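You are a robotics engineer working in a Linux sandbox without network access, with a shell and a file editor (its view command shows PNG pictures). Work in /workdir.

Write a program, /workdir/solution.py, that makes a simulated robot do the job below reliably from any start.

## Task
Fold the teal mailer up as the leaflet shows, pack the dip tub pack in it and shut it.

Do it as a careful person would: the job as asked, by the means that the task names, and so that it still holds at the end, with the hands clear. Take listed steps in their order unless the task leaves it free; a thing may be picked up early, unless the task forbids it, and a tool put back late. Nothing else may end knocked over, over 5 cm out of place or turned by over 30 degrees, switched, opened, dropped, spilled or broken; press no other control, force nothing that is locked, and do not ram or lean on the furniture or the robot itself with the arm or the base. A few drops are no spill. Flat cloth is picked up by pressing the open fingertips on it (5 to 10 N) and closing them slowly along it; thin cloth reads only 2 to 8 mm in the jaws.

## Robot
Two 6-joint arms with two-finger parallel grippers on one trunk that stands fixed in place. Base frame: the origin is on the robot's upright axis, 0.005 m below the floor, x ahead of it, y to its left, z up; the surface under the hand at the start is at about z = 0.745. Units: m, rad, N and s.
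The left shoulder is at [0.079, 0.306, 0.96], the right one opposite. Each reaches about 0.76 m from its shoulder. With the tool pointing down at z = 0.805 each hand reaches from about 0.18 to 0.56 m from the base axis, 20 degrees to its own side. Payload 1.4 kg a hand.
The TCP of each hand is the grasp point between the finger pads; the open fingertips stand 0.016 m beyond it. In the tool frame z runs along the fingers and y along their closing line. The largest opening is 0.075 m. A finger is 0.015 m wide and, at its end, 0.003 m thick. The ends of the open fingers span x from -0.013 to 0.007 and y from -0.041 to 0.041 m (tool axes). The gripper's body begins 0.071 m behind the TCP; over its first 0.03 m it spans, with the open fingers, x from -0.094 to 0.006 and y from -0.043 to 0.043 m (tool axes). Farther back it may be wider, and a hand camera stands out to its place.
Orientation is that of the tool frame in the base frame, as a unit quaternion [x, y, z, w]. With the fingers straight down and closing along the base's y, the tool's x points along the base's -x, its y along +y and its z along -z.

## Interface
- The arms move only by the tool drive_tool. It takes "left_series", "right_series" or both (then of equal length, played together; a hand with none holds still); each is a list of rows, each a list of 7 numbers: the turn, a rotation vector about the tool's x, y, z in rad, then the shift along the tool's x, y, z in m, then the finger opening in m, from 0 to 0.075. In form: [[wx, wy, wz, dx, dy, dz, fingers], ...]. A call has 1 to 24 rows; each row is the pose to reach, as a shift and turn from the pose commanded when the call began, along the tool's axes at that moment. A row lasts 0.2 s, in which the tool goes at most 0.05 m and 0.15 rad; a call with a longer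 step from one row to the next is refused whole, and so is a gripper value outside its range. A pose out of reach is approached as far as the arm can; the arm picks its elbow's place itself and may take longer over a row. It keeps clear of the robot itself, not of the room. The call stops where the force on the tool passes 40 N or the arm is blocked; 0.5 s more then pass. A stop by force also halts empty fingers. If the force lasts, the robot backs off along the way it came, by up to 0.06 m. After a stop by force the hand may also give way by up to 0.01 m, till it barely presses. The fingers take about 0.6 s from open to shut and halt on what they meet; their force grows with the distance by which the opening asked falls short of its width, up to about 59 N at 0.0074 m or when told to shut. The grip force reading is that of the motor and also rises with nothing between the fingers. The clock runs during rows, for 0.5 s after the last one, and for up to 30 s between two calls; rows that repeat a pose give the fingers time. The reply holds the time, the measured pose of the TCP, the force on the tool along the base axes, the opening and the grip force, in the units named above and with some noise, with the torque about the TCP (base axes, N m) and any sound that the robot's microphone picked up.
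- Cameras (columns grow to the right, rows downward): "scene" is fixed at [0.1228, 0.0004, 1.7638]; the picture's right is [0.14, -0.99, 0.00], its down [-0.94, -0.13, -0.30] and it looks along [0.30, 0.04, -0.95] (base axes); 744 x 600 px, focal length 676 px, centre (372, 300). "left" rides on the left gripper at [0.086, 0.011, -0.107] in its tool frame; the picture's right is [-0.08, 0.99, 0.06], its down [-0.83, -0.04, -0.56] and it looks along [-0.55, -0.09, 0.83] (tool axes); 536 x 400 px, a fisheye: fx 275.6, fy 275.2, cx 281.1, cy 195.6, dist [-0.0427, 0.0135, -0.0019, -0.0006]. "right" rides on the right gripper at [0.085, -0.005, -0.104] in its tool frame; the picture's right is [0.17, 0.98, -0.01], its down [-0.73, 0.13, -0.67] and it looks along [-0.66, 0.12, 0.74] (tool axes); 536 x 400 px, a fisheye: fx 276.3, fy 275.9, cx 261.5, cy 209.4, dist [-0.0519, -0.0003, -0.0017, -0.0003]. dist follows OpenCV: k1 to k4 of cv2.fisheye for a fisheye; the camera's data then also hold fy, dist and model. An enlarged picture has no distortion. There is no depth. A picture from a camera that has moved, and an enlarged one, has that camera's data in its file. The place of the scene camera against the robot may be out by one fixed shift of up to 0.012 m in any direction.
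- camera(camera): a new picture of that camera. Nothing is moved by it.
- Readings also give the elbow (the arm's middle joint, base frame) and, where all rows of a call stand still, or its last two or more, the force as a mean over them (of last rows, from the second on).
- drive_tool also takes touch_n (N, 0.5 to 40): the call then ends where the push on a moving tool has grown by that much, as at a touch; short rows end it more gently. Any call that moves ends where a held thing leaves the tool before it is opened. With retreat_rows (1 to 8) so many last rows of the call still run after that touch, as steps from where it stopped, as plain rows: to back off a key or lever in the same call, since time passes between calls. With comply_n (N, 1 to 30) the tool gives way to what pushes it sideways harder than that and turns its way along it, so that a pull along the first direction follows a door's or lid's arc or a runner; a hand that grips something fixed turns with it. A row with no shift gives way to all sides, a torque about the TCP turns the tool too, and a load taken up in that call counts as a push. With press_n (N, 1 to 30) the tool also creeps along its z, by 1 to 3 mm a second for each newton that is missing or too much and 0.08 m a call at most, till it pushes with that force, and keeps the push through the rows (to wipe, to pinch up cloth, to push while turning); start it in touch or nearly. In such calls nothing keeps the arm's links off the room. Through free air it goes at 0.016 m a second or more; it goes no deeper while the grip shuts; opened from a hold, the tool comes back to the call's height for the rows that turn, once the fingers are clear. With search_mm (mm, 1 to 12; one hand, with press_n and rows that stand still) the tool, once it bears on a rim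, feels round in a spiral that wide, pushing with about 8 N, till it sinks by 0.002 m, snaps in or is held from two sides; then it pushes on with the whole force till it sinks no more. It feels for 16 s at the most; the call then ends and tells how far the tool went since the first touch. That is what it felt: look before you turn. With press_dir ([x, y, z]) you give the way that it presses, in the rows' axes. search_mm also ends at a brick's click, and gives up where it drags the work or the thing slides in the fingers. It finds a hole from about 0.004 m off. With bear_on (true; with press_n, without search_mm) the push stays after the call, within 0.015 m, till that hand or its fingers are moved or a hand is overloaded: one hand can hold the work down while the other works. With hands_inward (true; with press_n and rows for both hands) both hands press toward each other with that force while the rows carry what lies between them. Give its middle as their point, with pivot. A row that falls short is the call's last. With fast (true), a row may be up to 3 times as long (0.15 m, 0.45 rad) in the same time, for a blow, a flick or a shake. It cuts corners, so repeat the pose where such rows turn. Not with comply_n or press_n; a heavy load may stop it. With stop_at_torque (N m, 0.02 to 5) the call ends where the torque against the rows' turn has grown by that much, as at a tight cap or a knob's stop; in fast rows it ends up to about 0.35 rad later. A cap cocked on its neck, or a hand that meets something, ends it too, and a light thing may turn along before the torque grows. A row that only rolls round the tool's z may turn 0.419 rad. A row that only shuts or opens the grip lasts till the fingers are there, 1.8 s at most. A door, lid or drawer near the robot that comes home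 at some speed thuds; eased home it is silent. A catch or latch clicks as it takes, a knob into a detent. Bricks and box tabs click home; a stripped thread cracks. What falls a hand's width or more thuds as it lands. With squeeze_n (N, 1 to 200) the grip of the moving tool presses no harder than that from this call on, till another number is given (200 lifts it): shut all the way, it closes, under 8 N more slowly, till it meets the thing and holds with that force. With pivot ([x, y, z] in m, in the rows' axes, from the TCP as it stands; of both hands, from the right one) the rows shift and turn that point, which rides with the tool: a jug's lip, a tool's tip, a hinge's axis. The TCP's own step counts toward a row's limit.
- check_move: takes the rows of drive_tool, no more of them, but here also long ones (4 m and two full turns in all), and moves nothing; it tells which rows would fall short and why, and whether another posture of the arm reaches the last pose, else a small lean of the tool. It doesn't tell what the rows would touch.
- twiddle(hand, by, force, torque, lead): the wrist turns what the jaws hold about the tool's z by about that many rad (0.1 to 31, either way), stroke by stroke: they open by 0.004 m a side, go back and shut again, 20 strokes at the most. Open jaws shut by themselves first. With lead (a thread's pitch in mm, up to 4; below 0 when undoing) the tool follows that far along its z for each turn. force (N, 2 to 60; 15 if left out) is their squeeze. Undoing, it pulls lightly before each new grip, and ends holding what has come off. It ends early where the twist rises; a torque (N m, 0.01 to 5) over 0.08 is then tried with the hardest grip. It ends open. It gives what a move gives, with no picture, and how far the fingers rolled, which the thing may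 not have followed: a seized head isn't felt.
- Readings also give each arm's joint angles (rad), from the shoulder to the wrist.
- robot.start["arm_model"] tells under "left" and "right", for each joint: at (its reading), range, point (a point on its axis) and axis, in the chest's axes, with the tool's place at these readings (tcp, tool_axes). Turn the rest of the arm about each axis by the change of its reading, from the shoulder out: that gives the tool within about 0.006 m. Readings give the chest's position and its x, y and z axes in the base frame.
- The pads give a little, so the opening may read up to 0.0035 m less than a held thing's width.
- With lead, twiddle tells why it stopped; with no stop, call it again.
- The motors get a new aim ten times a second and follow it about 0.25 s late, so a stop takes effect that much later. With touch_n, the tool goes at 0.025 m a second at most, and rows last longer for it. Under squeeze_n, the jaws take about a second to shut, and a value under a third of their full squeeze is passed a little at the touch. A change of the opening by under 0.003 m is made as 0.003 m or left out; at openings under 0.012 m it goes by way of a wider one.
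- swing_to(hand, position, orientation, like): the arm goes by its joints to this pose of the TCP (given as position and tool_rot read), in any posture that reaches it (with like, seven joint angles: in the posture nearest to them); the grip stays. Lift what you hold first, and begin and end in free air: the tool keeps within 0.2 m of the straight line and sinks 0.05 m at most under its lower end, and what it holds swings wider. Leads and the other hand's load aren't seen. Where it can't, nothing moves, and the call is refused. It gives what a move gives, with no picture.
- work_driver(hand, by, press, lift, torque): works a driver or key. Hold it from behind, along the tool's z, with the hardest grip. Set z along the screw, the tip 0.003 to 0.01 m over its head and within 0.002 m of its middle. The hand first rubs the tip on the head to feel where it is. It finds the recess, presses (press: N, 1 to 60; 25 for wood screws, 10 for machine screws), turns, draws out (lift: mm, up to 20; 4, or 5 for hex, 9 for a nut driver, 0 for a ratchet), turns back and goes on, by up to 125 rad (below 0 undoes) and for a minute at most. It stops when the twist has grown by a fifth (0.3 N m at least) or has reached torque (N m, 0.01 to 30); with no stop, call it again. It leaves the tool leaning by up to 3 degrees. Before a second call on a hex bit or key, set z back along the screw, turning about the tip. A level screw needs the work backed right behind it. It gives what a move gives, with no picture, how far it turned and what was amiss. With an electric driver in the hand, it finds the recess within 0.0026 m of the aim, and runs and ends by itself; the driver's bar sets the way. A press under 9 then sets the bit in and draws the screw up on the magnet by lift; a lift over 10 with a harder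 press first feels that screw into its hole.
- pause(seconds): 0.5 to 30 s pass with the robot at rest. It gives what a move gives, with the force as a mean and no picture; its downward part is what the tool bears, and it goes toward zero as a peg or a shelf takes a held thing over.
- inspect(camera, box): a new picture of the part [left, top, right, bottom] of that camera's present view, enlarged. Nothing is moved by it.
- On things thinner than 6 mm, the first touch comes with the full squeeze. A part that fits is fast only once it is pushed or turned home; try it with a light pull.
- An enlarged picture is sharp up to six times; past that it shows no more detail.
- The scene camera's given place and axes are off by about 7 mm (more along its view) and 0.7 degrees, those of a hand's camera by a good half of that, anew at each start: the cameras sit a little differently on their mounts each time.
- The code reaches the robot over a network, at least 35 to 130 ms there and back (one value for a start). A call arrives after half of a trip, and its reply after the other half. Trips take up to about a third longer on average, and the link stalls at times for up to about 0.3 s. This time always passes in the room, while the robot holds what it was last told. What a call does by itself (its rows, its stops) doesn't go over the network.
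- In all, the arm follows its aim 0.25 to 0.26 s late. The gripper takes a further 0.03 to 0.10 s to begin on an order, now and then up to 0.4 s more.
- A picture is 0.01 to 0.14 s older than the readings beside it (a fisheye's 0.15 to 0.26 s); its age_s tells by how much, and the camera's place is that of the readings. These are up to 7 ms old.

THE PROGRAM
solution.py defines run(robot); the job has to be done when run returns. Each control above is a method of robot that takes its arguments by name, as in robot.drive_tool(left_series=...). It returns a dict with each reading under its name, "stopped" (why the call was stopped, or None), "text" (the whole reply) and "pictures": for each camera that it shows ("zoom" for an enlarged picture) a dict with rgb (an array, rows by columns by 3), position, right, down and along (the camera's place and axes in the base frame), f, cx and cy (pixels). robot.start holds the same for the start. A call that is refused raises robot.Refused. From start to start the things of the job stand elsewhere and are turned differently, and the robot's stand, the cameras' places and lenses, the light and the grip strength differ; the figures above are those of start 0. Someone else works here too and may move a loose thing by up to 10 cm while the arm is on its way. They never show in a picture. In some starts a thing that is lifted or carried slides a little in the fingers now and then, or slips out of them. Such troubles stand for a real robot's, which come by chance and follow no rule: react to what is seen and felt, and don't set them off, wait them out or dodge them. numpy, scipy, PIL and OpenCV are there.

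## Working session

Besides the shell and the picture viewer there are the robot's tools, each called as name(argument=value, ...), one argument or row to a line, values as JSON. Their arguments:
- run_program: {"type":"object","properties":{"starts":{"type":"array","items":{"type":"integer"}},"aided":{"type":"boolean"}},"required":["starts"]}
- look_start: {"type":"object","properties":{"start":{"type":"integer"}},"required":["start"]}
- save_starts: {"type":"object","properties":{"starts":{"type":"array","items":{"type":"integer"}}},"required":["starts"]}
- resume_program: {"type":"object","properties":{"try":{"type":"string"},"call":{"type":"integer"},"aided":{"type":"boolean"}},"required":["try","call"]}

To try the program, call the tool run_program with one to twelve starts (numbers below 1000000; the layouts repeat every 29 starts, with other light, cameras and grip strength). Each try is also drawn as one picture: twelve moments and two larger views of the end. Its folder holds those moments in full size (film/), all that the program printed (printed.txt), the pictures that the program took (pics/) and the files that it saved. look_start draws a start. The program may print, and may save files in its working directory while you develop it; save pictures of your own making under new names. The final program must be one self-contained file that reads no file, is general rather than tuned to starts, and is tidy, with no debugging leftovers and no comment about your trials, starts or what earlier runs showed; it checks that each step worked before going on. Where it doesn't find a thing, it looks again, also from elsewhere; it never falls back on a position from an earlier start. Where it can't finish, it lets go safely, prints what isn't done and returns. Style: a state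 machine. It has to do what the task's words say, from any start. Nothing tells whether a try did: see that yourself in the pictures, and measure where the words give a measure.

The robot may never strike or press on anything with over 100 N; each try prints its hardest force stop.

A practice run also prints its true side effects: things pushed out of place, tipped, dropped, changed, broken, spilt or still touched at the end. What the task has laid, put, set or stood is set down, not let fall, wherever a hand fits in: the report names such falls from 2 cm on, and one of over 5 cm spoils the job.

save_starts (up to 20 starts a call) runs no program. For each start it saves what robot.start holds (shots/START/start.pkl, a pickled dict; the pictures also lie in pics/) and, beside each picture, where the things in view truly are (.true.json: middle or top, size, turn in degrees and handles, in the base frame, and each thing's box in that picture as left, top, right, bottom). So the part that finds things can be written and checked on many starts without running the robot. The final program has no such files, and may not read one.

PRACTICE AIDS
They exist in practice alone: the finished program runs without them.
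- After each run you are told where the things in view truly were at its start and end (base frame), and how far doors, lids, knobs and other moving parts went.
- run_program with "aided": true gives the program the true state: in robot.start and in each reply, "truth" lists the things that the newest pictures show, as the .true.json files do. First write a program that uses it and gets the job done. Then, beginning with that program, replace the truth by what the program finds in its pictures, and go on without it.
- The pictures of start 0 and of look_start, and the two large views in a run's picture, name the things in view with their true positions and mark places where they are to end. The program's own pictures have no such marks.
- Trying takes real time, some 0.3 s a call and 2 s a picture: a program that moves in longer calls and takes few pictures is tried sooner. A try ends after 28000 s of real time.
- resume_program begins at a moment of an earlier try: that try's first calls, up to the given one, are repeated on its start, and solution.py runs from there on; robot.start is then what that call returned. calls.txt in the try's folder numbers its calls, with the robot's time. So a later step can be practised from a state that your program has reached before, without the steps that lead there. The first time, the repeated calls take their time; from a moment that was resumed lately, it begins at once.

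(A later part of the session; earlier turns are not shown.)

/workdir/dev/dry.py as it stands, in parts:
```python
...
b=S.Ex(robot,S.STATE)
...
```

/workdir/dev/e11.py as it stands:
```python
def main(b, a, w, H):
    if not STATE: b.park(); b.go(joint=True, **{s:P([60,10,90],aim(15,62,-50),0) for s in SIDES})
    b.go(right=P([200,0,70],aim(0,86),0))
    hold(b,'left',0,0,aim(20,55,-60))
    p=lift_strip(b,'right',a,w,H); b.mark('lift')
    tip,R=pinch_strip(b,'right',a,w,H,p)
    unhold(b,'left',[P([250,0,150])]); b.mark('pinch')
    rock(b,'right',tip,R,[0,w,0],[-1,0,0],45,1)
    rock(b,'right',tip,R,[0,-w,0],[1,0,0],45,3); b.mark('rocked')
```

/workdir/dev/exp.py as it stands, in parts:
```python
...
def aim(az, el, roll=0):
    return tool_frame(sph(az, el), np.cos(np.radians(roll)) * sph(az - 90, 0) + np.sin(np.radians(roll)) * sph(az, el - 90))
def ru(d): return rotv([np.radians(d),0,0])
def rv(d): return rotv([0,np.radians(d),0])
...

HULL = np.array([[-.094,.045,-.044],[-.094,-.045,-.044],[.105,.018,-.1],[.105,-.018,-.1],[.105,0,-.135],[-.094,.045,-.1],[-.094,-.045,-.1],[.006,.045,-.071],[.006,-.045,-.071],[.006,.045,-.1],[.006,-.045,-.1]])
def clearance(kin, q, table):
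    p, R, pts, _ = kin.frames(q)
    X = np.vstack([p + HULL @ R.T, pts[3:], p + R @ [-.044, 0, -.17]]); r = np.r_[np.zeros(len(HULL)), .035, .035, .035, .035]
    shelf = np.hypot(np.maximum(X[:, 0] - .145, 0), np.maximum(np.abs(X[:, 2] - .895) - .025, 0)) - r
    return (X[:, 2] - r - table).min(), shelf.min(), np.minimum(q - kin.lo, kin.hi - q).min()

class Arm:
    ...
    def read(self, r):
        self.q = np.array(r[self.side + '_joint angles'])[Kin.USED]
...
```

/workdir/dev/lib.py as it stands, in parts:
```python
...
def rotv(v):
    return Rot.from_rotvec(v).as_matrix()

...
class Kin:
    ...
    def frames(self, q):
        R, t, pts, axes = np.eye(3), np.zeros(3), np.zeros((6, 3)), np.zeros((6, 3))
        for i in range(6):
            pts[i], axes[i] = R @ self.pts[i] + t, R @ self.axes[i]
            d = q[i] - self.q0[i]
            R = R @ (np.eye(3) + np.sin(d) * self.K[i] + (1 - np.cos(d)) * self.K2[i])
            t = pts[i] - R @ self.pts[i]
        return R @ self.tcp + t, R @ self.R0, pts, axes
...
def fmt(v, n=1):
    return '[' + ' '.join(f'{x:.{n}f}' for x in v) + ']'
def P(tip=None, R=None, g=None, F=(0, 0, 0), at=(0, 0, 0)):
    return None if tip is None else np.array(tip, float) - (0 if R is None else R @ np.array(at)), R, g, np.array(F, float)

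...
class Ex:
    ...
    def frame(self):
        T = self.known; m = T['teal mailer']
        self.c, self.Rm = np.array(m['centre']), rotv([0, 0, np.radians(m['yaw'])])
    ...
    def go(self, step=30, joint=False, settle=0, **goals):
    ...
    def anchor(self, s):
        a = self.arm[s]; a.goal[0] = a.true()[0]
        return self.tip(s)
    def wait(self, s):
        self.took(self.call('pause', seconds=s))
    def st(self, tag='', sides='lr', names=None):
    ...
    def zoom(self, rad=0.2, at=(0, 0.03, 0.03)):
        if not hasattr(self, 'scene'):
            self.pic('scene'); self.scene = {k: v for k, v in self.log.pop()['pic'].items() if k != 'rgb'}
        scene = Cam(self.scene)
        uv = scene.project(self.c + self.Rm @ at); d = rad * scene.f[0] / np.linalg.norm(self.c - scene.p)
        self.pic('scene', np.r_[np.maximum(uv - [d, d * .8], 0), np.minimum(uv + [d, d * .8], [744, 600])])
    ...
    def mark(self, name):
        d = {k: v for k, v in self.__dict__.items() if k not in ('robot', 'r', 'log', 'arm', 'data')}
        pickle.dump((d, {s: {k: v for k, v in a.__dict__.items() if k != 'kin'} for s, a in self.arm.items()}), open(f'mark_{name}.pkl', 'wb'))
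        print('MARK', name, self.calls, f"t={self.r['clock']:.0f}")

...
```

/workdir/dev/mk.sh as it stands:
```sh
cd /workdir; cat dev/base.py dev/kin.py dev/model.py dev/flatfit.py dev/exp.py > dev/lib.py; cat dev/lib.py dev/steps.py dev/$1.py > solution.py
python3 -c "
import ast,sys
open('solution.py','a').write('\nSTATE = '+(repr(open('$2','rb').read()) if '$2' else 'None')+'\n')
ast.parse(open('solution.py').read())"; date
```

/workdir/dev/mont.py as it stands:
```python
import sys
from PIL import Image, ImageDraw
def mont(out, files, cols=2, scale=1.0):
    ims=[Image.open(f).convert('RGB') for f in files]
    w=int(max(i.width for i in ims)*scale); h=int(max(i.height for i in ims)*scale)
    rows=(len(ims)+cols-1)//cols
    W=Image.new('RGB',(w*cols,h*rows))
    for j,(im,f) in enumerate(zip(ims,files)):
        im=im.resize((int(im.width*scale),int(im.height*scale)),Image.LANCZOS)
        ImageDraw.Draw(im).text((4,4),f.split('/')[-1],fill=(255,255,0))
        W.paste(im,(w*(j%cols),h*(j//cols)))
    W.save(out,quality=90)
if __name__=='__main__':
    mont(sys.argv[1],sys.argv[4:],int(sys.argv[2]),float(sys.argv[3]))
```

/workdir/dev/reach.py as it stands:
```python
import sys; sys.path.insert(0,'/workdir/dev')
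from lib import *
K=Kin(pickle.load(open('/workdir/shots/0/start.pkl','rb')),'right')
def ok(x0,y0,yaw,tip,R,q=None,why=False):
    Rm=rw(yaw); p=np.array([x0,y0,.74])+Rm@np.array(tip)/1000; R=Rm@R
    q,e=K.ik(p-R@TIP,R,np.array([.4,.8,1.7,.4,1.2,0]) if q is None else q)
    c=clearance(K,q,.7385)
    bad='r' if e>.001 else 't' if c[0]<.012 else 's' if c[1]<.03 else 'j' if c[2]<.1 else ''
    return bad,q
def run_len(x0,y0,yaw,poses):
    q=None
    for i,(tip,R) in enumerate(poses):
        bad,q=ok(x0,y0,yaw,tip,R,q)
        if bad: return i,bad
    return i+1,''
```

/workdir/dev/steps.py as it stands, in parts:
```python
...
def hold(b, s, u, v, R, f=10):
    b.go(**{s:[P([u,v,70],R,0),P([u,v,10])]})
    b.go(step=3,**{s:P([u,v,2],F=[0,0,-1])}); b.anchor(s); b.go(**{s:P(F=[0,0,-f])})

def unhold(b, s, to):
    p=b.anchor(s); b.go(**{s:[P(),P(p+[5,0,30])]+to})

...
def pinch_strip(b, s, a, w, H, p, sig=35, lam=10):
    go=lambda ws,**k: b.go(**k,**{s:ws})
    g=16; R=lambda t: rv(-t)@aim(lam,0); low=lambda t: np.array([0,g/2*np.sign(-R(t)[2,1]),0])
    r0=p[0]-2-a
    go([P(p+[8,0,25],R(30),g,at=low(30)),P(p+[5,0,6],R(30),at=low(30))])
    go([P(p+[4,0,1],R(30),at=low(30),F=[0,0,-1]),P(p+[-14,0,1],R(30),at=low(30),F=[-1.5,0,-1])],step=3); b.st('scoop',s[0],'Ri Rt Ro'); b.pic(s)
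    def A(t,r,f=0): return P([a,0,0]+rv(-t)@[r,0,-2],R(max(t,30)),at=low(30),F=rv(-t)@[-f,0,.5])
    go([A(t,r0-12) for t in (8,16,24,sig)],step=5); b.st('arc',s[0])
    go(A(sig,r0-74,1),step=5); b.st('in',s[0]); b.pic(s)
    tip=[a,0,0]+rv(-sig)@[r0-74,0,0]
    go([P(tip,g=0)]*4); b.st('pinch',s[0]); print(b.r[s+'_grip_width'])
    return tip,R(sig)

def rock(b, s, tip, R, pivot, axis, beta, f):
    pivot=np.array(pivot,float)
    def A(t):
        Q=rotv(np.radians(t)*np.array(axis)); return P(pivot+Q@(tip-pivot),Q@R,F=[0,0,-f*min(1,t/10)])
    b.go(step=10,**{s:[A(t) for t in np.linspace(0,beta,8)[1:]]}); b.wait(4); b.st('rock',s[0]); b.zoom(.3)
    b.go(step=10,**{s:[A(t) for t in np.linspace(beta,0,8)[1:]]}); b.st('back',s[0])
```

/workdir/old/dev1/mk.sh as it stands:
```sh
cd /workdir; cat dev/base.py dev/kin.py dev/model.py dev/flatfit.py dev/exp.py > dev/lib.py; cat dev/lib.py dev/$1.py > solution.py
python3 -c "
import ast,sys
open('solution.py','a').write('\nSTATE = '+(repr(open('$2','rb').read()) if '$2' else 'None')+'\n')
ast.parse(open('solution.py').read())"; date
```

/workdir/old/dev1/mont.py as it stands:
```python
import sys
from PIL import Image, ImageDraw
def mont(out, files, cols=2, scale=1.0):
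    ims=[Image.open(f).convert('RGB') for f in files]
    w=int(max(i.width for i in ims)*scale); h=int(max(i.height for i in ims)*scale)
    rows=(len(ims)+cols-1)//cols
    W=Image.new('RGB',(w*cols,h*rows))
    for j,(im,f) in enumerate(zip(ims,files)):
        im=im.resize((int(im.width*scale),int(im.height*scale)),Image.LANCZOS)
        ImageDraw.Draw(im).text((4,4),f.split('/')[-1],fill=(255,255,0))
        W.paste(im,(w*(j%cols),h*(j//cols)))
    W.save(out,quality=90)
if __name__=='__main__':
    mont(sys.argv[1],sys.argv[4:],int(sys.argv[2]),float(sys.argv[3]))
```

View /workdir/view/a.jpg

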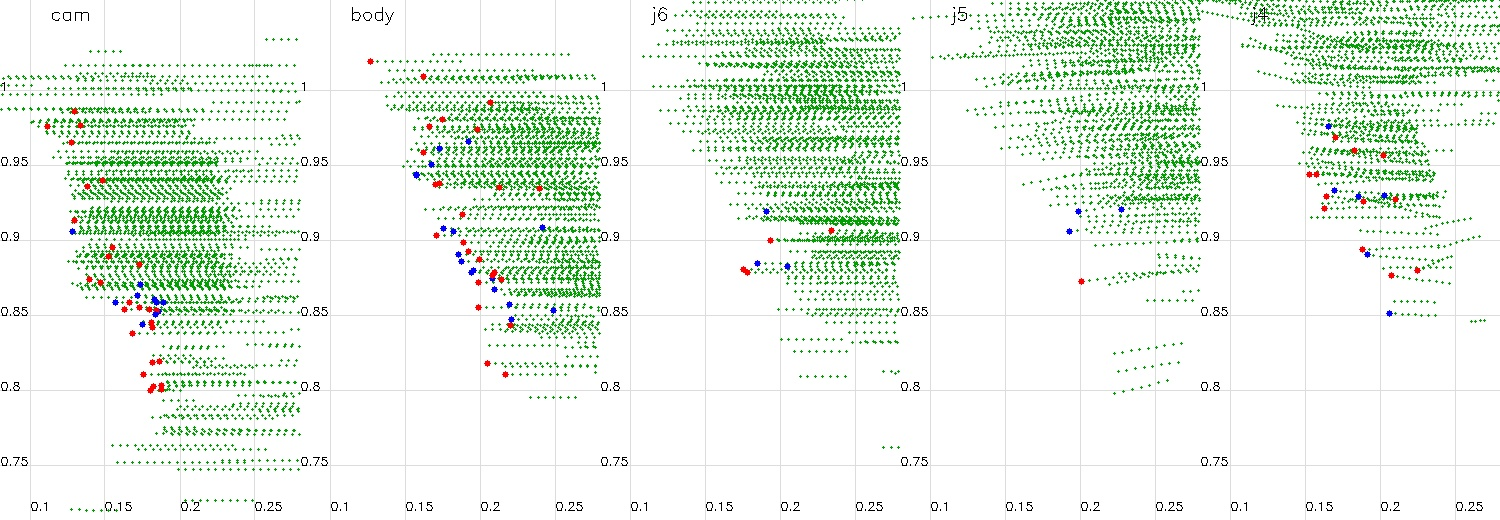

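```bash
cd /workdir && cat >> dev/t6.py <<'E'
def hull(q):
    p,R,P_,_=K.frames(q)
    loc=[[.088,-.005,-.108],[-.094,.045,-.075],[-.094,-.045,-.075],[.006,.045,-.075],[.006,-.045,-.075],[-.094,.045,-.1],[-.094,-.045,-.1],[.006,.045,-.1],[.006,-.045,-.1],[-.094,0,-.044],[-.06,0,-.034],[-.03,0,-.008],[0,0,.016],[0,0,-.02],[.045,0,-.105]]
    return np.vstack([p+np.array(loc)@R.T,P_[3:],p+R@[-.044,0,-.17]])
F=np.array([hull(q) for q in free]);Hh=np.array([hull(q) for q in hit])
def d(X,x):
    r=np.r_[x[3],[x[4]]*8,[0.003]*5,.008,[x[5]]*4]
    return (np.hypot(np.maximum(X[...,0]-x[0],0),np.maximum(np.abs(X[...,2]-x[1])-x[2],0))-r).min(1)
from scipy.optimize import differential_evolution as de
r=de(lambda x:np.minimum(np.maximum(d(Hh,x),0),.01).sum()+np.maximum(-d(F,x),0).sum(),[(.13,.18),(.8,.86),(0,.05),(0,.04),(0,.03),(.02,.06)],seed=0,maxiter=40)
print(r.x); dh=d(Hh,r.x); print(np.sort(dh*1000).round(0)); print(np.sort(d(F,r.x)*1000)[:20].round(0))
for i in np.argsort(-dh)[:12]: print(fmt(hit[i],2),round(dh[i]*1000))
print(np.array(free).max(0),np.array(free).min(0))
E
python3 dev/t6.py
```

```text
Counter({None: 151, ("the arm would meet the robot's body", True): 107, ("the arm would meet the robot's body", False): 2})
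[0.1782 0.8169 0.0425 0.0008 0.     0.0202]
[-10.  -8.  -7.  -6.  -4.  -4.  -4.  -4.  -3.  -3.  -3.  -3.  -3.  -3.  -3.  -3.  -2.  -2.  -2.  -1.  -1.  -1.  -1.  -1.  -1.  -1.  -1.  -1.  -1.  -1.  -1.  -1.  -1.  -1.  -1.  -1.  -0.  -0.  -0.
  -0.  -0.  -0.  -0.  -0.  -0.  -0.  -0.  -0.  -0.  -0.  -0.  -0.  -0.   0.   0.   0.   0.   0.   0.   0.   1.   1.   1.   1.   1.   2.   2.   2.   2.   2.   2.   2.   3.   3.   3.   3.   4.   4.
   4.   5.   5.   6.   6.   6.   8.   9.   9.  10.  11.  15.  16.  21.  24.  29.  30.  31.  32.  33.  33.  33.  37.  40.  51.  54.  60.  64.  82.]
[-8. -8. -8. -5. -4. -3. -3. -3. -3. -3. -3. -3. -3. -3. -3. -3. -3. -3. -3. -3.]
[-0.02 -0.55 2.61 0.54 1.59 0.28] 82
[0.38 -0.43 2.47 0.81 1.64 -0.08] 64
[-0.03 -0.34 2.42 0.91 1.15 -0.09] 60
[-0.31 -0.66 2.49 1.42 0.96 -1.58] 54
[1.01 -0.83 2.52 1.21 1.67 -0.49] 51
[0.97 -0.72 2.57 0.87 1.73 -0.23] 40
[-0.66 0.25 2.32 1.22 0.86 -0.40] 37
[-0.51 -0.93 2.73 1.03 1.24 0.95] 33
[-0.92 -0.64 2.86 0.79 0.85 0.44] 33
[1.04 -0.14 2.74 0.41 2.71 -0.19] 33
[-0.65 -0.91 2.92 0.77 0.98 0.70] 32
[0.07 -0.43 2.52 0.91 1.64 0.42] 31
[1.4561 1.3645 3.0243 1.3997 2.8165 2.0295] [-0.8821 -1.4232  0.7324 -1.5059  0.3057 -1.9157]
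```

```bash
cd /workdir
python3 - <<'E'
s=open('dev/exp.py').read()
s=s.replace("    shelf = np.hypot(np.maximum(X[:, 0] - .145, 0), np.maximum(np.abs(X[:, 2] - .895) - .025, 0)) - r\n","    Y = X.copy(); Y[2:5] = p + R @ [.088, 0, -.108]\n    shelf = np.hypot(np.maximum(Y[:, 0] - .158, 0), np.maximum(np.abs(Y[:, 2] - .817) - .025, 0)) - r * .6\n")
open('dev/exp.py','w').write(s)
E
sh dev/mk.sh e11; cat > dev/t5.py <<'E'
from reach import *
a,w,H=98,55,58
for y0,yaw in ((0.05,-90),(.15,-90),(.05,-75),(.1,-110)):
  for sig,lam,vg,roll in ((55,0,0,0),(55,15,10,0),(75,10,10,0),(75,25,10,0),(55,-10,0,180),(55,10,0,180)):
    out=''
    for x0 in (.29,.33,.37,.44):
        tip=np.array([a,vg,0])+rv(-sig)@[45,0,0]; R=rv(-sig)@aim(lam,0,roll)
        for pv,ax in (([0,w,0],-1),([0,-w,0],1)):
            n,bad=run_len(x0,y0,yaw,[(pv+ru(ax*t)@(tip-pv),ru(ax*t)@R) for t in range(0,91,5)])
            out+=f'{5*n-5:3d}{bad:1s} '
        out+='| '
    print(y0,yaw,sig,lam,vg,roll,'\t',out)
E
python3 dev/t5.py
```

```text
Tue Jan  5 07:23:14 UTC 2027
0.05 -90 55 0 0 0 	  45t  10s |  40r  25s |  30j  45s |  20r  60t | 
0.05 -90 55 15 10 0 	  -5s  -5s |  55r  15s |  45j  45r |  35r  50r | 
0.05 -90 75 10 10 0 	  40j  10s |  35j  20s |  30r  35s |  20r  60t | 
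0.05 -90 75 25 10 0 	  -5s  -5s |  50r  10s |  40j  45r |  30r  45t | 
0.05 -90 55 -10 0 180 	  -5r  -5r |  -5r  -5r |  -5r  -5r |  -5r  -5r | 
0.05 -90 55 10 0 180 	  -5r  -5r |  -5r  -5r |  -5r  -5r |  -5r  -5r | 
0.15 -90 55 0 0 0 	  45t  10s |  40r  25s |  30j  45s |  15r  60t | 
0.15 -90 55 15 10 0 	  -5s  -5s |  55r  15s |  45r  50r |  30r  50t | 
0.15 -90 75 10 10 0 	  35j  10s |  30r  20s |  25r  35s |  10r  60t | 
0.15 -90 75 25 10 0 	  -5s  -5s |  40j  10s |  35r  45t |  25r  45t | 
0.15 -90 55 -10 0 180 	  -5r  -5r |  -5r  -5r |  -5r  -5r |  -5r  -5r | 
0.15 -90 55 10 0 180 	  -5r  -5r |  -5r  -5r |  -5r  -5r |  -5r  -5r | 
0.05 -75 55 0 0 0 	  30r  30s |  25r  55j |  15j  60t |   5r  60t | 
0.05 -75 55 15 10 0 	  45r  25s |  35j  45r |  30r  50r |  20r  50t | 
0.05 -75 75 10 10 0 	  30j  20s |  25r  40s |  20r  55j |  10r  60r | 
0.05 -75 75 25 10 0 	  45r   5s |  40r  40r |  35r  40j |  20r  45t | 
0.05 -75 55 -10 0 180 	  -5r  -5r |  -5r  -5r |  -5r  -5r |  -5r  -5r | 
0.05 -75 55 10 0 180 	  -5r  -5r |  -5r  -5r |  -5r  -5r |  -5r  -5r | 
0.1 -110 55 0 0 0 	  45t   5s |  45t   5s |  45t  15s |  45t  60t | 
0.1 -110 55 15 10 0 	  -5s  -5s |  -5s  -5s |  60t  10s |  60r  50t | 
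0.1 -110 75 10 10 0 	  65r  10s |  55j  10s |  50r  20s |  35r  60t | 
0.1 -110 75 25 10 0 	  -5s  -5s |  -5s  -5s |  60r  10s |  45r  45t | 
0.1 -110 55 -10 0 180 	  -5s  -5s |  -5s  -5s |  -5r  -5r |  -5r  -5r | 
0.1 -110 55 10 0 180 	  -5s  -5s |  -5s  -5s |  45j   0s |  20j   0j | 
```

```bash
cd /workdir && python3 - <<'E'
s=open('dev/steps.py').read()
s=s.replace("""    return tip,R(sig)
""","""    B=lambda t: ([a,0,0]+rv(-t)@[r0-74,0,0],R(t))
    go([P(*B(t)) for t in (45,55)])
    return B(55)
""")
s=s.replace("def rock(b, s, tip, R, pivot, axis, beta, f):","def rock(b, s, tip, R, pivot, axis, beta, f, shift=0):")
s=s.replace("return P(pivot+Q@(tip-pivot),Q@R,F=[0,0,-f*min(1,t/10)])","return P(pivot+Q@(tip-pivot)+[0,shift*k,0],Q@R,F=[0,0,-f*min(1,t/10)])").replace("    def A(t):\n        Q","    def A(t,k):\n        Q")
s=s.replace("[A(t) for t in np.linspace(0,beta,8)[1:]]","[A(t,min(1,t/20)) for t in np.linspace(0,beta,8)[1:]]").replace("[A(t) for t in np.linspace(beta,0,8)[1:]]","[A(t,min(1,t/20)) for t in np.linspace(beta,0,8)[1:]]")
s=s.replace("R(30)","R(33)").replace("max(t,30)","max(t,33)")
open('dev/steps.py','w').write(s)
s=open('dev/e11.py').read()
s=s.replace("[-1,0,0],45,1","[-1,0,0],40,1").replace("[1,0,0],45,3","[1,0,0],35,3,40")
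open('dev/e11.py','w').write(s)
E
sh dev/mk.sh e11 runs/028_start1/mark_drag.pkl; python3 dev/dry.py 1
```

```text
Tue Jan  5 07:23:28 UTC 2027
  WARN right table 10 shelf 77 joint 0.53 [-0.1 0.8 2.3 0.0 0.5 0.1] go=lambda ws,**k: b.go(**k,**{s:ws})
0.075
dry ok
```

resume_program(
  try="028_start1",
  call=12,
  aided=true,
)

```text
start 1: the program ran to its end; ended at 80 s after 48 calls; force stops 0; side effects: tub mailer right side is still touched; tub mailer right roll is still touched; tub mailer right inner is still touched; picture: runs/034_start1/film.png
truly, at the start (base frame, m): teal mailer middle [0.304, 0.076, 0.737], turned -93.0 degrees; dip tub pack middle [0.604, -0.197, 0.756], turned 151.0 degrees; teal mailer inside top [0.308, 0.076, 0.738], turned -93.0 degrees; teal mailer left outer wall middle [0.311, 0.199, 0.737], turned to -0.0 degrees (shut 90.0, open 0.0); teal mailer left front ear middle [0.234, 0.195, 0.737], turned to -0.0 degrees (shut 90.0, open 0.0); teal mailer left wall top middle [0.313, 0.229, 0.737], turned to 0.0 degrees (shut 90.0, open 0.0); teal mailer left back ear middle [0.387, 0.187, 0.737], turned to 0.0 degrees (shut 90.0, open 0.0); teal mailer left inner wall middle [0.314, 0.259, 0.737], turned to 0.0 degrees (shut 90.0, open 0.0); teal mailer front wall middle [0.227, 0.08, 0.737], turned to -0.0 degrees (shut 90.0, open 0.0); teal mailer back wall middle [0.382, 0.072, 0.737], turned to -0.0 degrees (shut 90.0, open 0.0); teal mailer left lid wing middle [0.465, 0.171, 0.737], turned to 0.0 degrees (shut 90.0, open 0.0); teal mailer lid middle [0.459, 0.068, 0.737], turned to -0.0 degrees (shut 90.0, open 0.0); teal mailer right outer wall middle [0.298, -0.047, 0.737], turned to -0.0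 degrees (shut 90.0, open 0.0); teal mailer right front ear middle [0.221, -0.035, 0.737], turned to -0.0 degrees (shut 90.0, open 0.0); teal mailer right back ear middle [0.375, -0.043, 0.737], turned to 0.0 degrees (shut 90.0, open 0.0); teal mailer right wall top middle [0.296, -0.077, 0.737], turned to 0.0 degrees (shut 90.0, open 0.0)
truly, at the end (base frame, m): teal mailer middle [0.35, 0.009, 0.739], turned -90.0 degrees; dip tub pack middle [0.604, -0.197, 0.756], turned 151.0 degrees; teal mailer inside top [0.354, 0.009, 0.74], turned -90.0 degrees; teal mailer right wall top middle [0.351, -0.121, 0.787], turned to 1.7 degrees (shut 90.0, open 0.0); teal mailer right outer wall middle [0.351, -0.103, 0.762], turned to 53.5 degrees (shut 90.0, open 0.0); teal mailer right inner wall middle [0.351, -0.137, 0.812], turned to 0.5 degrees (shut 90.0, open 0.0); teal mailer right front ear middle [0.275, -0.107, 0.746], turned to 0.1 degrees (shut 90.0, open 0.0); teal mailer right back ear middle [0.427, -0.106, 0.746], turned to 0.1 degrees (shut 90.0, open 0.0); teal mailer front wall middle [0.273, 0.008, 0.745], turned to 12.9 degrees (shut 90.0, open 0.0); teal mailer back wall middle [0.428, 0.009, 0.744], turned to 12.9 degrees (shut 90.0, open 0.0); teal mailer right lid wing middle [0.503, -0.094, 0.763], turned to 0.1 degrees (shut 90.0, open 0.0); teal mailer left inner wall middle [0.349, 0.192, 0.737], turned to -0.0 degrees (shut 90.0, open 0.0); teal mailer left wall top middle [0.349, 0.162, 0.737], turned to 0.0 degrees (shut 90.0, open 0.0); teal mailer lid middle [0.502, 0.01, 0.761], turned to 0.7 degrees (shut 90.0, open 0.0); teal mailer left outer wall middle [0.35, 0.132, 0.737], turned to 0.8 degrees (shut 90.0, open 0.0); teal mailer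 left front ear middle [0.273, 0.123, 0.743], turned to 0.7 degrees (shut 90.0, open 0.0)
truly, parts that move: teal mailer left outer wall turns from 90 (shut) to 0 (open) degrees: -0 at the start, -0 to 0.8 on the way, 0.8 at the end; teal mailer left front ear turns from 90 (shut) to 0 (open) degrees: -0 at the start, -0 to 0.7 on the way, 0.7 at the end; teal mailer left wall top turns from 90 (shut) to 0 (open) degrees: 0 at the start, 0 to 0 on the way, 0 at the end; teal mailer left back ear turns from 90 (shut) to 0 (open) degrees: 0 at the start, 0 to 0.6 on the way, 0.6 at the end; teal mailer left inner wall turns from 90 (shut) to 0 (open) degrees: 0 at the start, 0 to 0 on the way, -0 at the end; teal mailer front wall turns from 90 (shut) to 0 (open) degrees: -0 at the start, -0 to 27.9 on the way, 12.9 at the end; teal mailer back wall turns from 90 (shut) to 0 (open) degrees: -0 at the start, -0 to 30.7 on the way, 12.9 at the end; teal mailer left lid wing turns from 90 (shut) to 0 (open) degrees: 0 at the start, 0 to 1.4 on the way, 1.4 at the end
push r[211 0 -2] e[0 0 0] F[-3 0 -1] m[2 2 0]-90 
up r[207 -1 24] e[0 -1 0] F[-3 0 0] m[2 2 0]-90 Ri=6 Ro=7 Rt=7 
rel r[224 0 2] e[3 0 -1] F[0 0 1] m[2 2 0]-90 Ri=1 Ro=1 Rt=1 
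MARK lift 31 t=42
  WARN right table 11 shelf 78 joint 0.53 [-0.2 0.8 2.2 0.1 0.5 0.0] 
scoop r[192 -1 6] e[-1 -1 1] F[-1 0 0] m[2 2 0]-90 Ri=2 Ro=4 Rt=2 
arc r[176 -1 62] e[1 -1 -1] F[-1 0 0] m[2 2 0]-90 Ri=7 Ro=29 Rt=8 
in r[127 -3 23] e[2 -3 -4] F[-2 0 0] m[2 2 0]-90 Ri=1 Ro=32 Rt=2 
pinch r[130 -2 21] e[2 -2 -2] F[-1 0 0] m[2 2 0]-90 Ro=35 
0.0023
MARK pinch 47 t=62
rock r[115 48 60] e[-4 16 2] F[0 -3 -1] m[-4 32 33]-88/35 B=31 lid=4 Ro=50 
back r[118 -4 33] e[0 -4 1] F[-1 1 -2] m[1 0 2]-89/1 B=13 lid=1 Ro=53 
rock r[112 -11 48] e[-6 -23 -8] F[-3 7 -9] m[-9 4 24]-89/28 F=28 
back r[118 2 33] e[0 2 1] F[0 0 -1] m[-1 6 2]-90/1 F=13 
MARK rocked 60 t=80
```

```bash
cd /workdir
cat >> dev/steps.py <<'E'

def arcpt(pivot, axis, p0, t):
    return np.array(pivot,float)+rotv(np.radians(t)*np.array(axis,float))@np.array(p0,float)
E
cat > dev/e11.py <<'E'
def main(b, a, w, H):
    r=38; lam=10
    G=lambda t: (np.array([a,0,0])+rv(-t)@[r,0,0],rv(-t)@aim(lam,0))
    b.go(right=[P(*G(45)),P(*G(36),F=[0,0,-2])])
    b.frame(); b.anchor('right'); g0=b.tip('right')
    B=lambda t,u=a-5: arcpt([u,w,0],[1,0,0],[0,H+58,-6],t)
    RB=lambda t: aim(np.interp(t,[0,60],[15,-5]),33,np.interp(t,[20,70],[0,-60]))
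    b.go(left=[P([a+70,w+H+58,60],RB(0),0),P([a+55,w+H+58,6])])
    b.go(step=8,left=P([a+8,w+H+58,6])); b.st('under')
    b.go(step=10,left=[P(B(t,a+2),RB(t)) for t in (15,25,35,45)]); b.st('45')
    b.go(step=10,left=[P(B(t),RB(t)) for t in (55,65,75,85)]); b.st('85'); b.zoom(.3)
    b.c=b.c+[.42-b.c[0],0,0]
    b.go(step=8,left=P(B(85)),right=P(g0+[0,0,1])); b.st('moved')
    b.go(step=10,left=[P(B(t),RB(t)) for t in (95,105,115)],right=P(F=[0,0,-2])); b.st('115')
    b.go(step=10,left=[P(B(t),RB(t)) for t in (125,135,148)]); b.st('148'); b.zoom(.3); b.wait(8); b.st('held')
    b.go(step=15,left=[P(B(t),RB(t)) for t in (135,120,105,90,72)]+[P(B(72,a+70))]); b.st('rel'); b.mark('back')
    b.go(left=P([a+70,-w-H-15,70],aim(25,36,0)))
    b.go(left=[P([20,-w-H-15,40]),P([12,-w-H-10,3])]); b.st('pre')
    Fr=lambda t: arcpt([0,-w,0],[-1,0,0],[0,-(H-12),-5],t)
    b.go(step=5,left=P([0,-w-H+10,3])); b.st('under')
    for T in (45,85,115,150):
        b.go(step=6,left=[P(Fr(t),F=3*ru(-t)@[0,0,1]) for t in (T-20,T-10,T)]); b.st(T)
    b.zoom(.3); b.wait(8)
    b.go(step=10,left=[P(Fr(t)) for t in (130,110,90,65)]+[P([a,-w-H,100])]); b.st('rel'); b.mark('front'); b.zoom(.3)
E
sh dev/mk.sh e11 runs/034_start1/mark_rocked.pkl; python3 dev/dry.py 1
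```

```text
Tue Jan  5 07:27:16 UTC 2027
  WARN left table 2 shelf 146 joint 0.57 [-0.0 1.1 1.5 0.2 0.6 0.4] b.go(left=[P([a+70,w+H+58,60],RB(0),0),P([a+55,w+H+58,6])])
  WARN left table 2 shelf 243 joint 0.58 [0.1 1.1 1.5 0.1 0.7 0.5] b.go(step=8,left=P([a+8,w+H+58,6])); b.st('under')
  WARN left table 11 shelf 245 joint 0.55 [0.1 0.9 1.4 0.7 0.6 -0.3] b.go(step=10,left=[P(B(t,a+2),RB(t)) for t in (15,25,35,45)]); b.st('4
  WARN left table 3 shelf 22 joint 0.28 [0.5 0.8 2.6 -1.1 1.1 1.2] b.go(left=[P([20,-w-H-15,40]),P([12,-w-H-10,3])]); b.st('pre')
  WARN left table 3 shelf 29 joint 0.45 [0.5 0.8 2.5 -1.0 1.1 1.2] b.go(step=5,left=P([0,-w-H+10,3])); b.st('under')
  WARN left table 8 shelf 47 joint 0.52 [0.5 0.7 2.5 -0.9 1.1 1.1] b.go(step=6,left=[P(Fr(t),F=3*ru(-t)@[0,0,1]) for t in (T-20,T-10,T)])
dry ok
```

```bash
cd /workdir && sed -i 's/HULL = np.array(\[\[-.094,.045,-.044\],\[-.094,-.045,-.044\]/HULL = np.array([[-.094,.02,-.044],[-.094,-.02,-.044]/' dev/exp.py && sh dev/mk.sh e11 runs/034_start1/mark_rocked.pkl; python3 dev/dry.py 1
```

```text
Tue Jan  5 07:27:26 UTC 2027
  WARN left table 19 shelf 22 joint 0.28 [0.5 0.8 2.6 -1.1 1.1 1.2] b.go(left=[P([20,-w-H-15,40]),P([12,-w-H-10,3])]); b.st('pre')
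  WARN left table 19 shelf 29 joint 0.45 [0.5 0.8 2.5 -1.0 1.1 1.2] b.go(step=5,left=P([0,-w-H+10,3])); b.st('under')
dry ok
```

resume_program(
  try="034_start1",
  call=60,
  aided=true,
)

```text
start 1: the program ran to its end; ended at 117 s after 24 calls; force stops 0; side effects: tub mailer right side is still touched; tub mailer right roll is still touched; tub mailer right inner is still touched; picture: runs/035_start1/film.png
truly, at the start (base frame, m): teal mailer middle [0.304, 0.076, 0.737], turned -93.0 degrees; dip tub pack middle [0.604, -0.197, 0.756], turned 151.0 degrees; teal mailer inside top [0.308, 0.076, 0.738], turned -93.0 degrees; teal mailer left outer wall middle [0.311, 0.199, 0.737], turned to -0.0 degrees (shut 90.0, open 0.0); teal mailer left front ear middle [0.234, 0.195, 0.737], turned to -0.0 degrees (shut 90.0, open 0.0); teal mailer left wall top middle [0.313, 0.229, 0.737], turned to 0.0 degrees (shut 90.0, open 0.0); teal mailer left back ear middle [0.387, 0.187, 0.737], turned to 0.0 degrees (shut 90.0, open 0.0); teal mailer left inner wall middle [0.314, 0.259, 0.737], turned to 0.0 degrees (shut 90.0, open 0.0); teal mailer front wall middle [0.227, 0.08, 0.737], turned to -0.0 degrees (shut 90.0, open 0.0); teal mailer back wall middle [0.382, 0.072, 0.737], turned to -0.0 degrees (shut 90.0, open 0.0); teal mailer left lid wing middle [0.465, 0.171, 0.737], turned to 0.0 degrees (shut 90.0, open 0.0); teal mailer lid middle [0.459, 0.068, 0.737], turned to -0.0 degrees (shut 90.0, open 0.0); teal mailer right outer wall middle [0.298, -0.047, 0.737], turned to -0.0 degrees (shut 90.0, open 0.0); teal mailer right front ear middle [0.221, -0.035, 0.737], turned to -0.0 degrees (shut 90.0, open 0.0);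 teal mailer right back ear middle [0.375, -0.043, 0.737], turned to 0.0 degrees (shut 90.0, open 0.0); teal mailer right wall top middle [0.296, -0.077, 0.737], turned to 0.0 degrees (shut 90.0, open 0.0)
truly, at the end (base frame, m): teal mailer middle [0.416, 0.008, 0.737], turned -88.0 degrees; dip tub pack middle [0.604, -0.197, 0.756], turned 151.0 degrees; teal mailer inside top [0.419, 0.008, 0.739], turned -88.0 degrees; teal mailer right wall top middle [0.42, -0.135, 0.77], turned to 0.3 degrees (shut 90.0, open 0.0); teal mailer right outer wall middle [0.419, -0.11, 0.753], turned to 35.0 degrees (shut 90.0, open 0.0); teal mailer right inner wall middle [0.42, -0.159, 0.788], turned to 0.5 degrees (shut 90.0, open 0.0); teal mailer right front ear middle [0.343, -0.109, 0.743], turned to 0.2 degrees (shut 90.0, open 0.0); teal mailer right back ear middle [0.495, -0.105, 0.742], turned to 0.5 degrees (shut 90.0, open 0.0); teal mailer left front ear middle [0.336, 0.121, 0.743], turned to 0.5 degrees (shut 90.0, open 0.0); teal mailer left inner wall middle [0.411, 0.191, 0.738], turned to 0.3 degrees (shut 90.0, open 0.0); teal mailer left wall top middle [0.412, 0.161, 0.738], turned to 0.3 degrees (shut 90.0, open 0.0); teal mailer left outer wall middle [0.412, 0.131, 0.737], turned to 0.3 degrees (shut 90.0, open 0.0); teal mailer front wall middle [0.338, 0.006, 0.744], turned to 12.6 degrees (shut 90.0, open 0.0); teal mailer right lid wing middle [0.572, -0.092, 0.755], turned to 0.1 degrees (shut 90.0, open 0.0); teal mailer back wall middle [0.493, 0.01, 0.742], turned to 10.7 degrees (shut 90.0, open 0.0); teal mailer lid middle [0.569, 0.012, 0.755], turned to -0.9 degrees (shut 90.0, open 0.0)
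truly, parts that move: teal mailer left outer wall turns from 90 (shut) to 0 (open) degrees: -0 at the start, -0 to 0.8 on the way, 0.3 at the end; teal mailer left front ear turns from 90 (shut) to 0 (open) degrees: -0 at the start, -0 to 0.7 on the way, 0.5 at the end; teal mailer left wall top turns from 90 (shut) to 0 (open) degrees: 0 at the start, 0 to 0.3 on the way, 0.3 at the end; teal mailer left back ear turns from 90 (shut) to 0 (open) degrees: 0 at the start, 0 to 0.6 on the way, 0.4 at the end; teal mailer left inner wall turns from 90 (shut) to 0 (open) degrees: 0 at the start, 0 to 0.3 on the way, 0.3 at the end; teal mailer front wall turns from 90 (shut) to 0 (open) degrees: -0 at the start, -0 to 27.9 on the way, 12.6 at the end; teal mailer back wall turns from 90 (shut) to 0 (open) degrees: -0 at the start, -0 to 30.7 on the way, 10.7 at the end; teal mailer left lid wing turns from 90 (shut) to 0 (open) degrees: 0 at the start, 0 to 18.1 on the way, 18.1 at the end
under l[109 164 4] e[5 1 -2] F[-2 1 0] r[127 -6 21] e[0 0 0] F[-2 0 -3] m[0 0 0]-89 Ro=35 
45 l[105 144 72] e[7 9 -3] F[-2 -1 0] r[128 -9 21] e[0 -3 0] F[-2 0 -3] m[2 -4 18]-88/10 B=22 Lw=8 lid=3 Rbe=6 Rfe=9 Ro=45 
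85 l[93 72 107] e[2 5 -4] F[0 0 2] r[127 -11 20] e[0 -5 0] F[-2 0 -3] m[0 -8 0]-88 B=9 Lw=18 lid=-1 Rbe=0 Rfe=0 Ro=35 
moved l[91 66 111] e[0 -1 0] F[0 0 1] r[127 -7 21] e[-1 -2 0] F[0 0 0] m[-1 -5 0]-88 B=10 
115 l[92 10 103] e[1 1 -1] F[-1 0 -1] r[127 -7 21] e[0 -1 -1] F[0 0 -2] m[-1 -5 0]-88 
148 l[92 -40 65] e[1 0 0] F[0 0 0] r[127 -7 21] e[0 -1 -1] F[0 0 -2] m[-1 -5 0]-88 
held l[92 -40 65] e[1 1 0] F[0 0 0] r[127 -7 21] e[0 -1 -1] F[0 0 -2] m[-1 -5 0]-88 
rel l[167 91 105] e[1 0 0] F[0 0 0] r[127 -7 21] e[0 -1 -1] F[0 0 -2] m[-1 -4 0]-88 
MARK back 81 t=113
  WARN left table 19 shelf 20 joint 0.26 [0.6 0.8 2.6 -1.1 1.1 1.2] 
ERR RuntimeError("CHECK left hand would fall short: ro(row 1: the arm would meet the robot's body; short by 0.014 m and 0.017 rad; another postu of 8") main b.go(left=[P([20,-w-H-15,40]),P([12,-w-H-10,3])]); b.st('pre')
err l[165 -122 71] e[153 -7 68] F[-294 117 -197] r[127 -7 21] e[0 -1 -1] F[0 0 -2] m[-1 -4 0]-88
```

```bash
cd /workdir && python3 dev/mont.py view/a.jpg 3 0.6 runs/035_start1/pics/*zoom*.png
```

```text
(no output)
```

View /workdir/view/a.jpg

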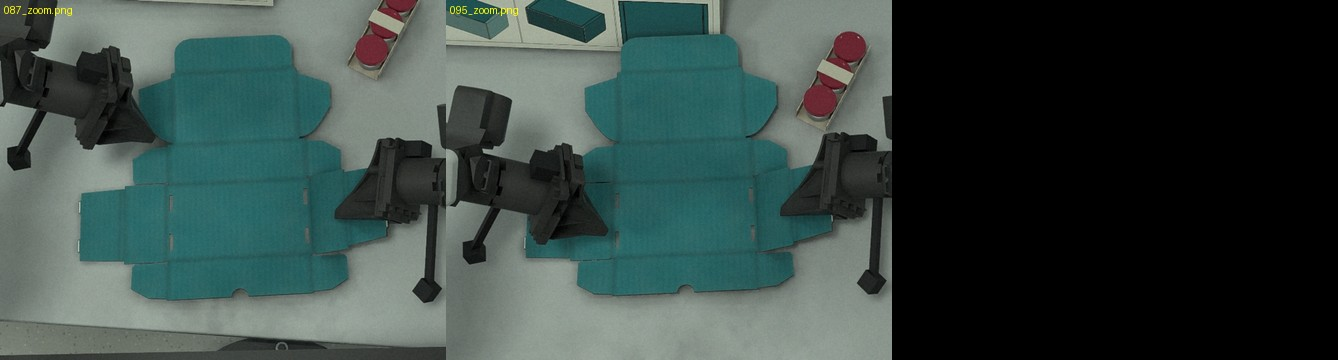

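```bash
cd /workdir && cat > dev/e11.py <<'E'
def main(b, a, w, H):
    lam=10
    G=lambda t,r=38: (np.array([a,0,0])+rv(-t)@[r,0,0],rv(-t)@aim(lam,0))
    b.go(right=[P(*G(45)),P(*G(35)),P(g=20),P(),P(),P(*G(35,135))]); b.st('rel','','Ro'); b.frame()
    for t in (1,10):
        b.go(right=[P([a+35,0,70],aim(0,60),0),P([a+35,0,28])])
        b.go(step=6,right=[P([a+40,0,12],F=[0,0,-1]),P([a+42,0,2],F=[0,0,-4])]); b.wait(t); b.st('flat','r','Ro')
        b.go(step=6,right=[P([a+40,0,12]),P([a+35,0,40])]); b.st('rel','','Ro')
    b.frame(); b.mark('free')
    hold(b,'right',a-25,-28,aim(25,40,10),13); b.st('hold')
    B=lambda t,u=a-8: arcpt([u,w,0],[1,0,0],[0,H+55,-6],t)
    RB=lambda t: aim(np.interp(t,[0,60],[15,-5]),33,np.interp(t,[20,70],[0,-60]))
    b.go(left=[P([a+70,w+H+58,60],RB(0),0),P([a+55,w+H+58,6])])
    b.go(step=8,left=P([a+8,w+H+55,6])); b.st('under','l')
    b.go(step=10,left=[P(B(t,a),RB(t)) for t in (15,25,35,45)]); b.st('45','l')
    b.go(step=10,left=[P(B(t),RB(t)) for t in (55,65,75,85)]); b.st('85','l'); b.zoom(.3)
    b.go(step=10,left=[P(B(t),RB(t)) for t in (95,105,115,128)]); b.st('128'); b.zoom(.3)
    unhold(b,'right',[P([a+100,-60,70])]); b.st('unheld','l')
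    b.go(step=10,left=[P(B(t),RB(t)) for t in (135,148)]); b.st('148','l'); b.zoom(.3); b.wait(8)
    b.go(step=15,left=[P(B(t),RB(t)) for t in (135,120,105,90,72)]+[P(B(72,a+70))]); b.st('rel',''); b.mark('back')
E
sh dev/mk.sh e11 runs/034_start1/mark_rocked.pkl; python3 dev/dry.py 1
```

```text
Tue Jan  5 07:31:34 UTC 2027
  WARN right table 8 shelf 40 joint 0.31 [-0.2 0.2 2.7 -0.1 0.7 0.6] p=b.anchor(s); b.go(**{s:[P(),P(p+[5,0,30])]+to})
dry ok
```

resume_program(
  try="034_start1",
  call=60,
  aided=true,
)

```text
start 1: the program ran to its end; ended at 145 s after 42 calls; force stops 0; side effects: none; picture: runs/036_start1/film.png
truly, at the start (base frame, m): teal mailer middle [0.304, 0.076, 0.737], turned -93.0 degrees; dip tub pack middle [0.604, -0.197, 0.756], turned 151.0 degrees; teal mailer inside top [0.308, 0.076, 0.738], turned -93.0 degrees; teal mailer left outer wall middle [0.311, 0.199, 0.737], turned to -0.0 degrees (shut 90.0, open 0.0); teal mailer left front ear middle [0.234, 0.195, 0.737], turned to -0.0 degrees (shut 90.0, open 0.0); teal mailer left wall top middle [0.313, 0.229, 0.737], turned to 0.0 degrees (shut 90.0, open 0.0); teal mailer left back ear middle [0.387, 0.187, 0.737], turned to 0.0 degrees (shut 90.0, open 0.0); teal mailer left inner wall middle [0.314, 0.259, 0.737], turned to 0.0 degrees (shut 90.0, open 0.0); teal mailer front wall middle [0.227, 0.08, 0.737], turned to -0.0 degrees (shut 90.0, open 0.0); teal mailer back wall middle [0.382, 0.072, 0.737], turned to -0.0 degrees (shut 90.0, open 0.0); teal mailer left lid wing middle [0.465, 0.171, 0.737], turned to 0.0 degrees (shut 90.0, open 0.0); teal mailer lid middle [0.459, 0.068, 0.737], turned to -0.0 degrees (shut 90.0, open 0.0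); teal mailer right outer wall middle [0.298, -0.047, 0.737], turned to -0.0 degrees (shut 90.0, open 0.0); teal mailer right front ear middle [0.221, -0.035, 0.737], turned to -0.0 degrees (shut 90.0, open 0.0); teal mailer right back ear middle [0.375, -0.043, 0.737], turned to 0.0 degrees (shut 90.0, open 0.0); teal mailer right wall top middle [0.296, -0.077, 0.737], turned to 0.0 degrees (shut 90.0, open 0.0)
truly, at the end (base frame, m): teal mailer middle [0.352, 0.002, 0.744], turned -90.0 degrees; dip tub pack middle [0.604, -0.197, 0.756], turned 151.0 degrees; teal mailer inside top [0.356, 0.002, 0.745], turned -90.0 degrees; teal mailer right inner wall middle [0.353, -0.18, 0.758], turned to -0.2 degrees (shut 90.0, open 0.0); teal mailer right wall top middle [0.352, -0.151, 0.753], turned to -0.5 degrees (shut 90.0, open 0.0); teal mailer right front ear middle [0.277, -0.112, 0.761], turned to 0.9 degrees (shut 90.0, open 0.0); teal mailer right outer wall middle [0.352, -0.121, 0.748], turned to 9.4 degrees (shut 90.0, open 0.0); teal mailer left back ear middle [0.429, 0.117, 0.738], turned to 0.5 degrees (shut 90.0, open 0.0); teal mailer left inner wall middle [0.353, 0.186, 0.745], turned to 0.0 degrees (shut 90.0, open 0.0); teal mailer left wall top middle [0.353, 0.156, 0.745], turned to -0.0 degrees (shut 90.0, open 0.0); teal mailer left outer wall middle [0.352, 0.125, 0.744], turned to 0.3 degrees (shut 90.0, open 0.0); teal mailer left lid wing middle [0.507, 0.103, 0.746], turned to 26.6 degrees (shut 90.0, open 0.0); teal mailer right back ear middle [0.428, -0.113, 0.738], turned to 1.2 degrees (shut 90.0, open 0.0); teal mailer left front ear middle [0.278, 0.118, 0.761], turned to 0.6 degrees (shut 90.0, open 0.0); teal mailer back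 wall middle [0.43, 0.002, 0.738], turned to 9.0 degrees (shut 90.0, open 0.0); teal mailer front wall middle [0.276, 0.003, 0.761], turned to 12.6 degrees (shut 90.0, open 0.0)
truly, parts that move: teal mailer left outer wall turns from 90 (shut) to 0 (open) degrees: -0 at the start, -0 to 0.8 on the way, 0.3 at the end; teal mailer left front ear turns from 90 (shut) to 0 (open) degrees: -0 at the start, -0 to 0.7 on the way, 0.6 at the end; teal mailer left wall top turns from 90 (shut) to 0 (open) degrees: 0 at the start, 0 to 0 on the way, -0 at the end; teal mailer left back ear turns from 90 (shut) to 0 (open) degrees: 0 at the start, 0 to 0.6 on the way, 0.5 at the end; teal mailer left inner wall turns from 90 (shut) to 0 (open) degrees: 0 at the start, 0 to 0 on the way, 0 at the end; teal mailer front wall turns from 90 (shut) to 0 (open) degrees: -0 at the start, -0 to 12.9 on the way, 12.6 at the end; teal mailer back wall turns from 90 (shut) to 0 (open) degrees: -0 at the start, -0 to 28.5 on the way, 9 at the end; teal mailer left lid wing turns from 90 (shut) to 0 (open) degrees: 0 at the start, 0 to 26.6 on the way, 26.6 at the end
rel m[1 6 6]-89/7 Ro=28 
flat r[142 -3 -6] e[4 -3 -8] F[1 0 -1] m[2 -1 -6]-88 Ro=0 
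rel m[2 0 5]-88/12 Ro=10 
flat r[141 -4 -4] e[3 -4 -6] F[0 0 -2] m[3 -1 -6]-88 Ro=2 
rel m[3 0 4]-88/11 Ro=10 
MARK free 76 t=107
  WARN right table 10 shelf 51 joint 0.46 [0.3 0.7 2.6 -0.8 0.9 1.1] 
hold l[254 1 138] e[0 -1 -2] F[0 0 1] r[75 -34 -9] e[3 -4 -7] F[1 -1 -11] m[0 -2 -10]-88 Rt=0 
under l[112 169 6] e[8 9 0] F[-3 -1 -1] m[2 2 -10]-91 Lw=2 
45 l[105 146 69] e[9 14 -4] F[-2 -2 1] m[2 1 -1]-90/5 B=28 Lw=15 lid=6 Rbe=3 Rfe=4 
85 l[91 68 106] e[3 2 -2] F[-1 0 0] m[2 1 -10]-90 B=9 Lw=27 lid=-1 Rbe=1 Rfe=1 
128 l[88 -11 90] e[0 0 0] F[0 0 0] r[77 -35 -10] e[4 -5 -7] F[-1 -1 -13] m[2 1 -10]-90 
  WARN right table 3 shelf 47 joint 0.37 [-0.2 0.2 2.6 0.1 0.7 0.5] 
unheld l[88 -10 90] e[0 1 0] F[0 0 0] m[2 2 -3]-90/8 
148 l[88 -38 63] e[0 0 1] F[-1 0 0] m[2 2 -3]-90/8 
rel m[2 2 -3]-90/8 
MARK back 102 t=145
```

```bash
cd /workdir && python3 dev/mont.py view/a.jpg 3 0.6 runs/036_start1/pics/*zoom*.png
```

```text
(no output)
```

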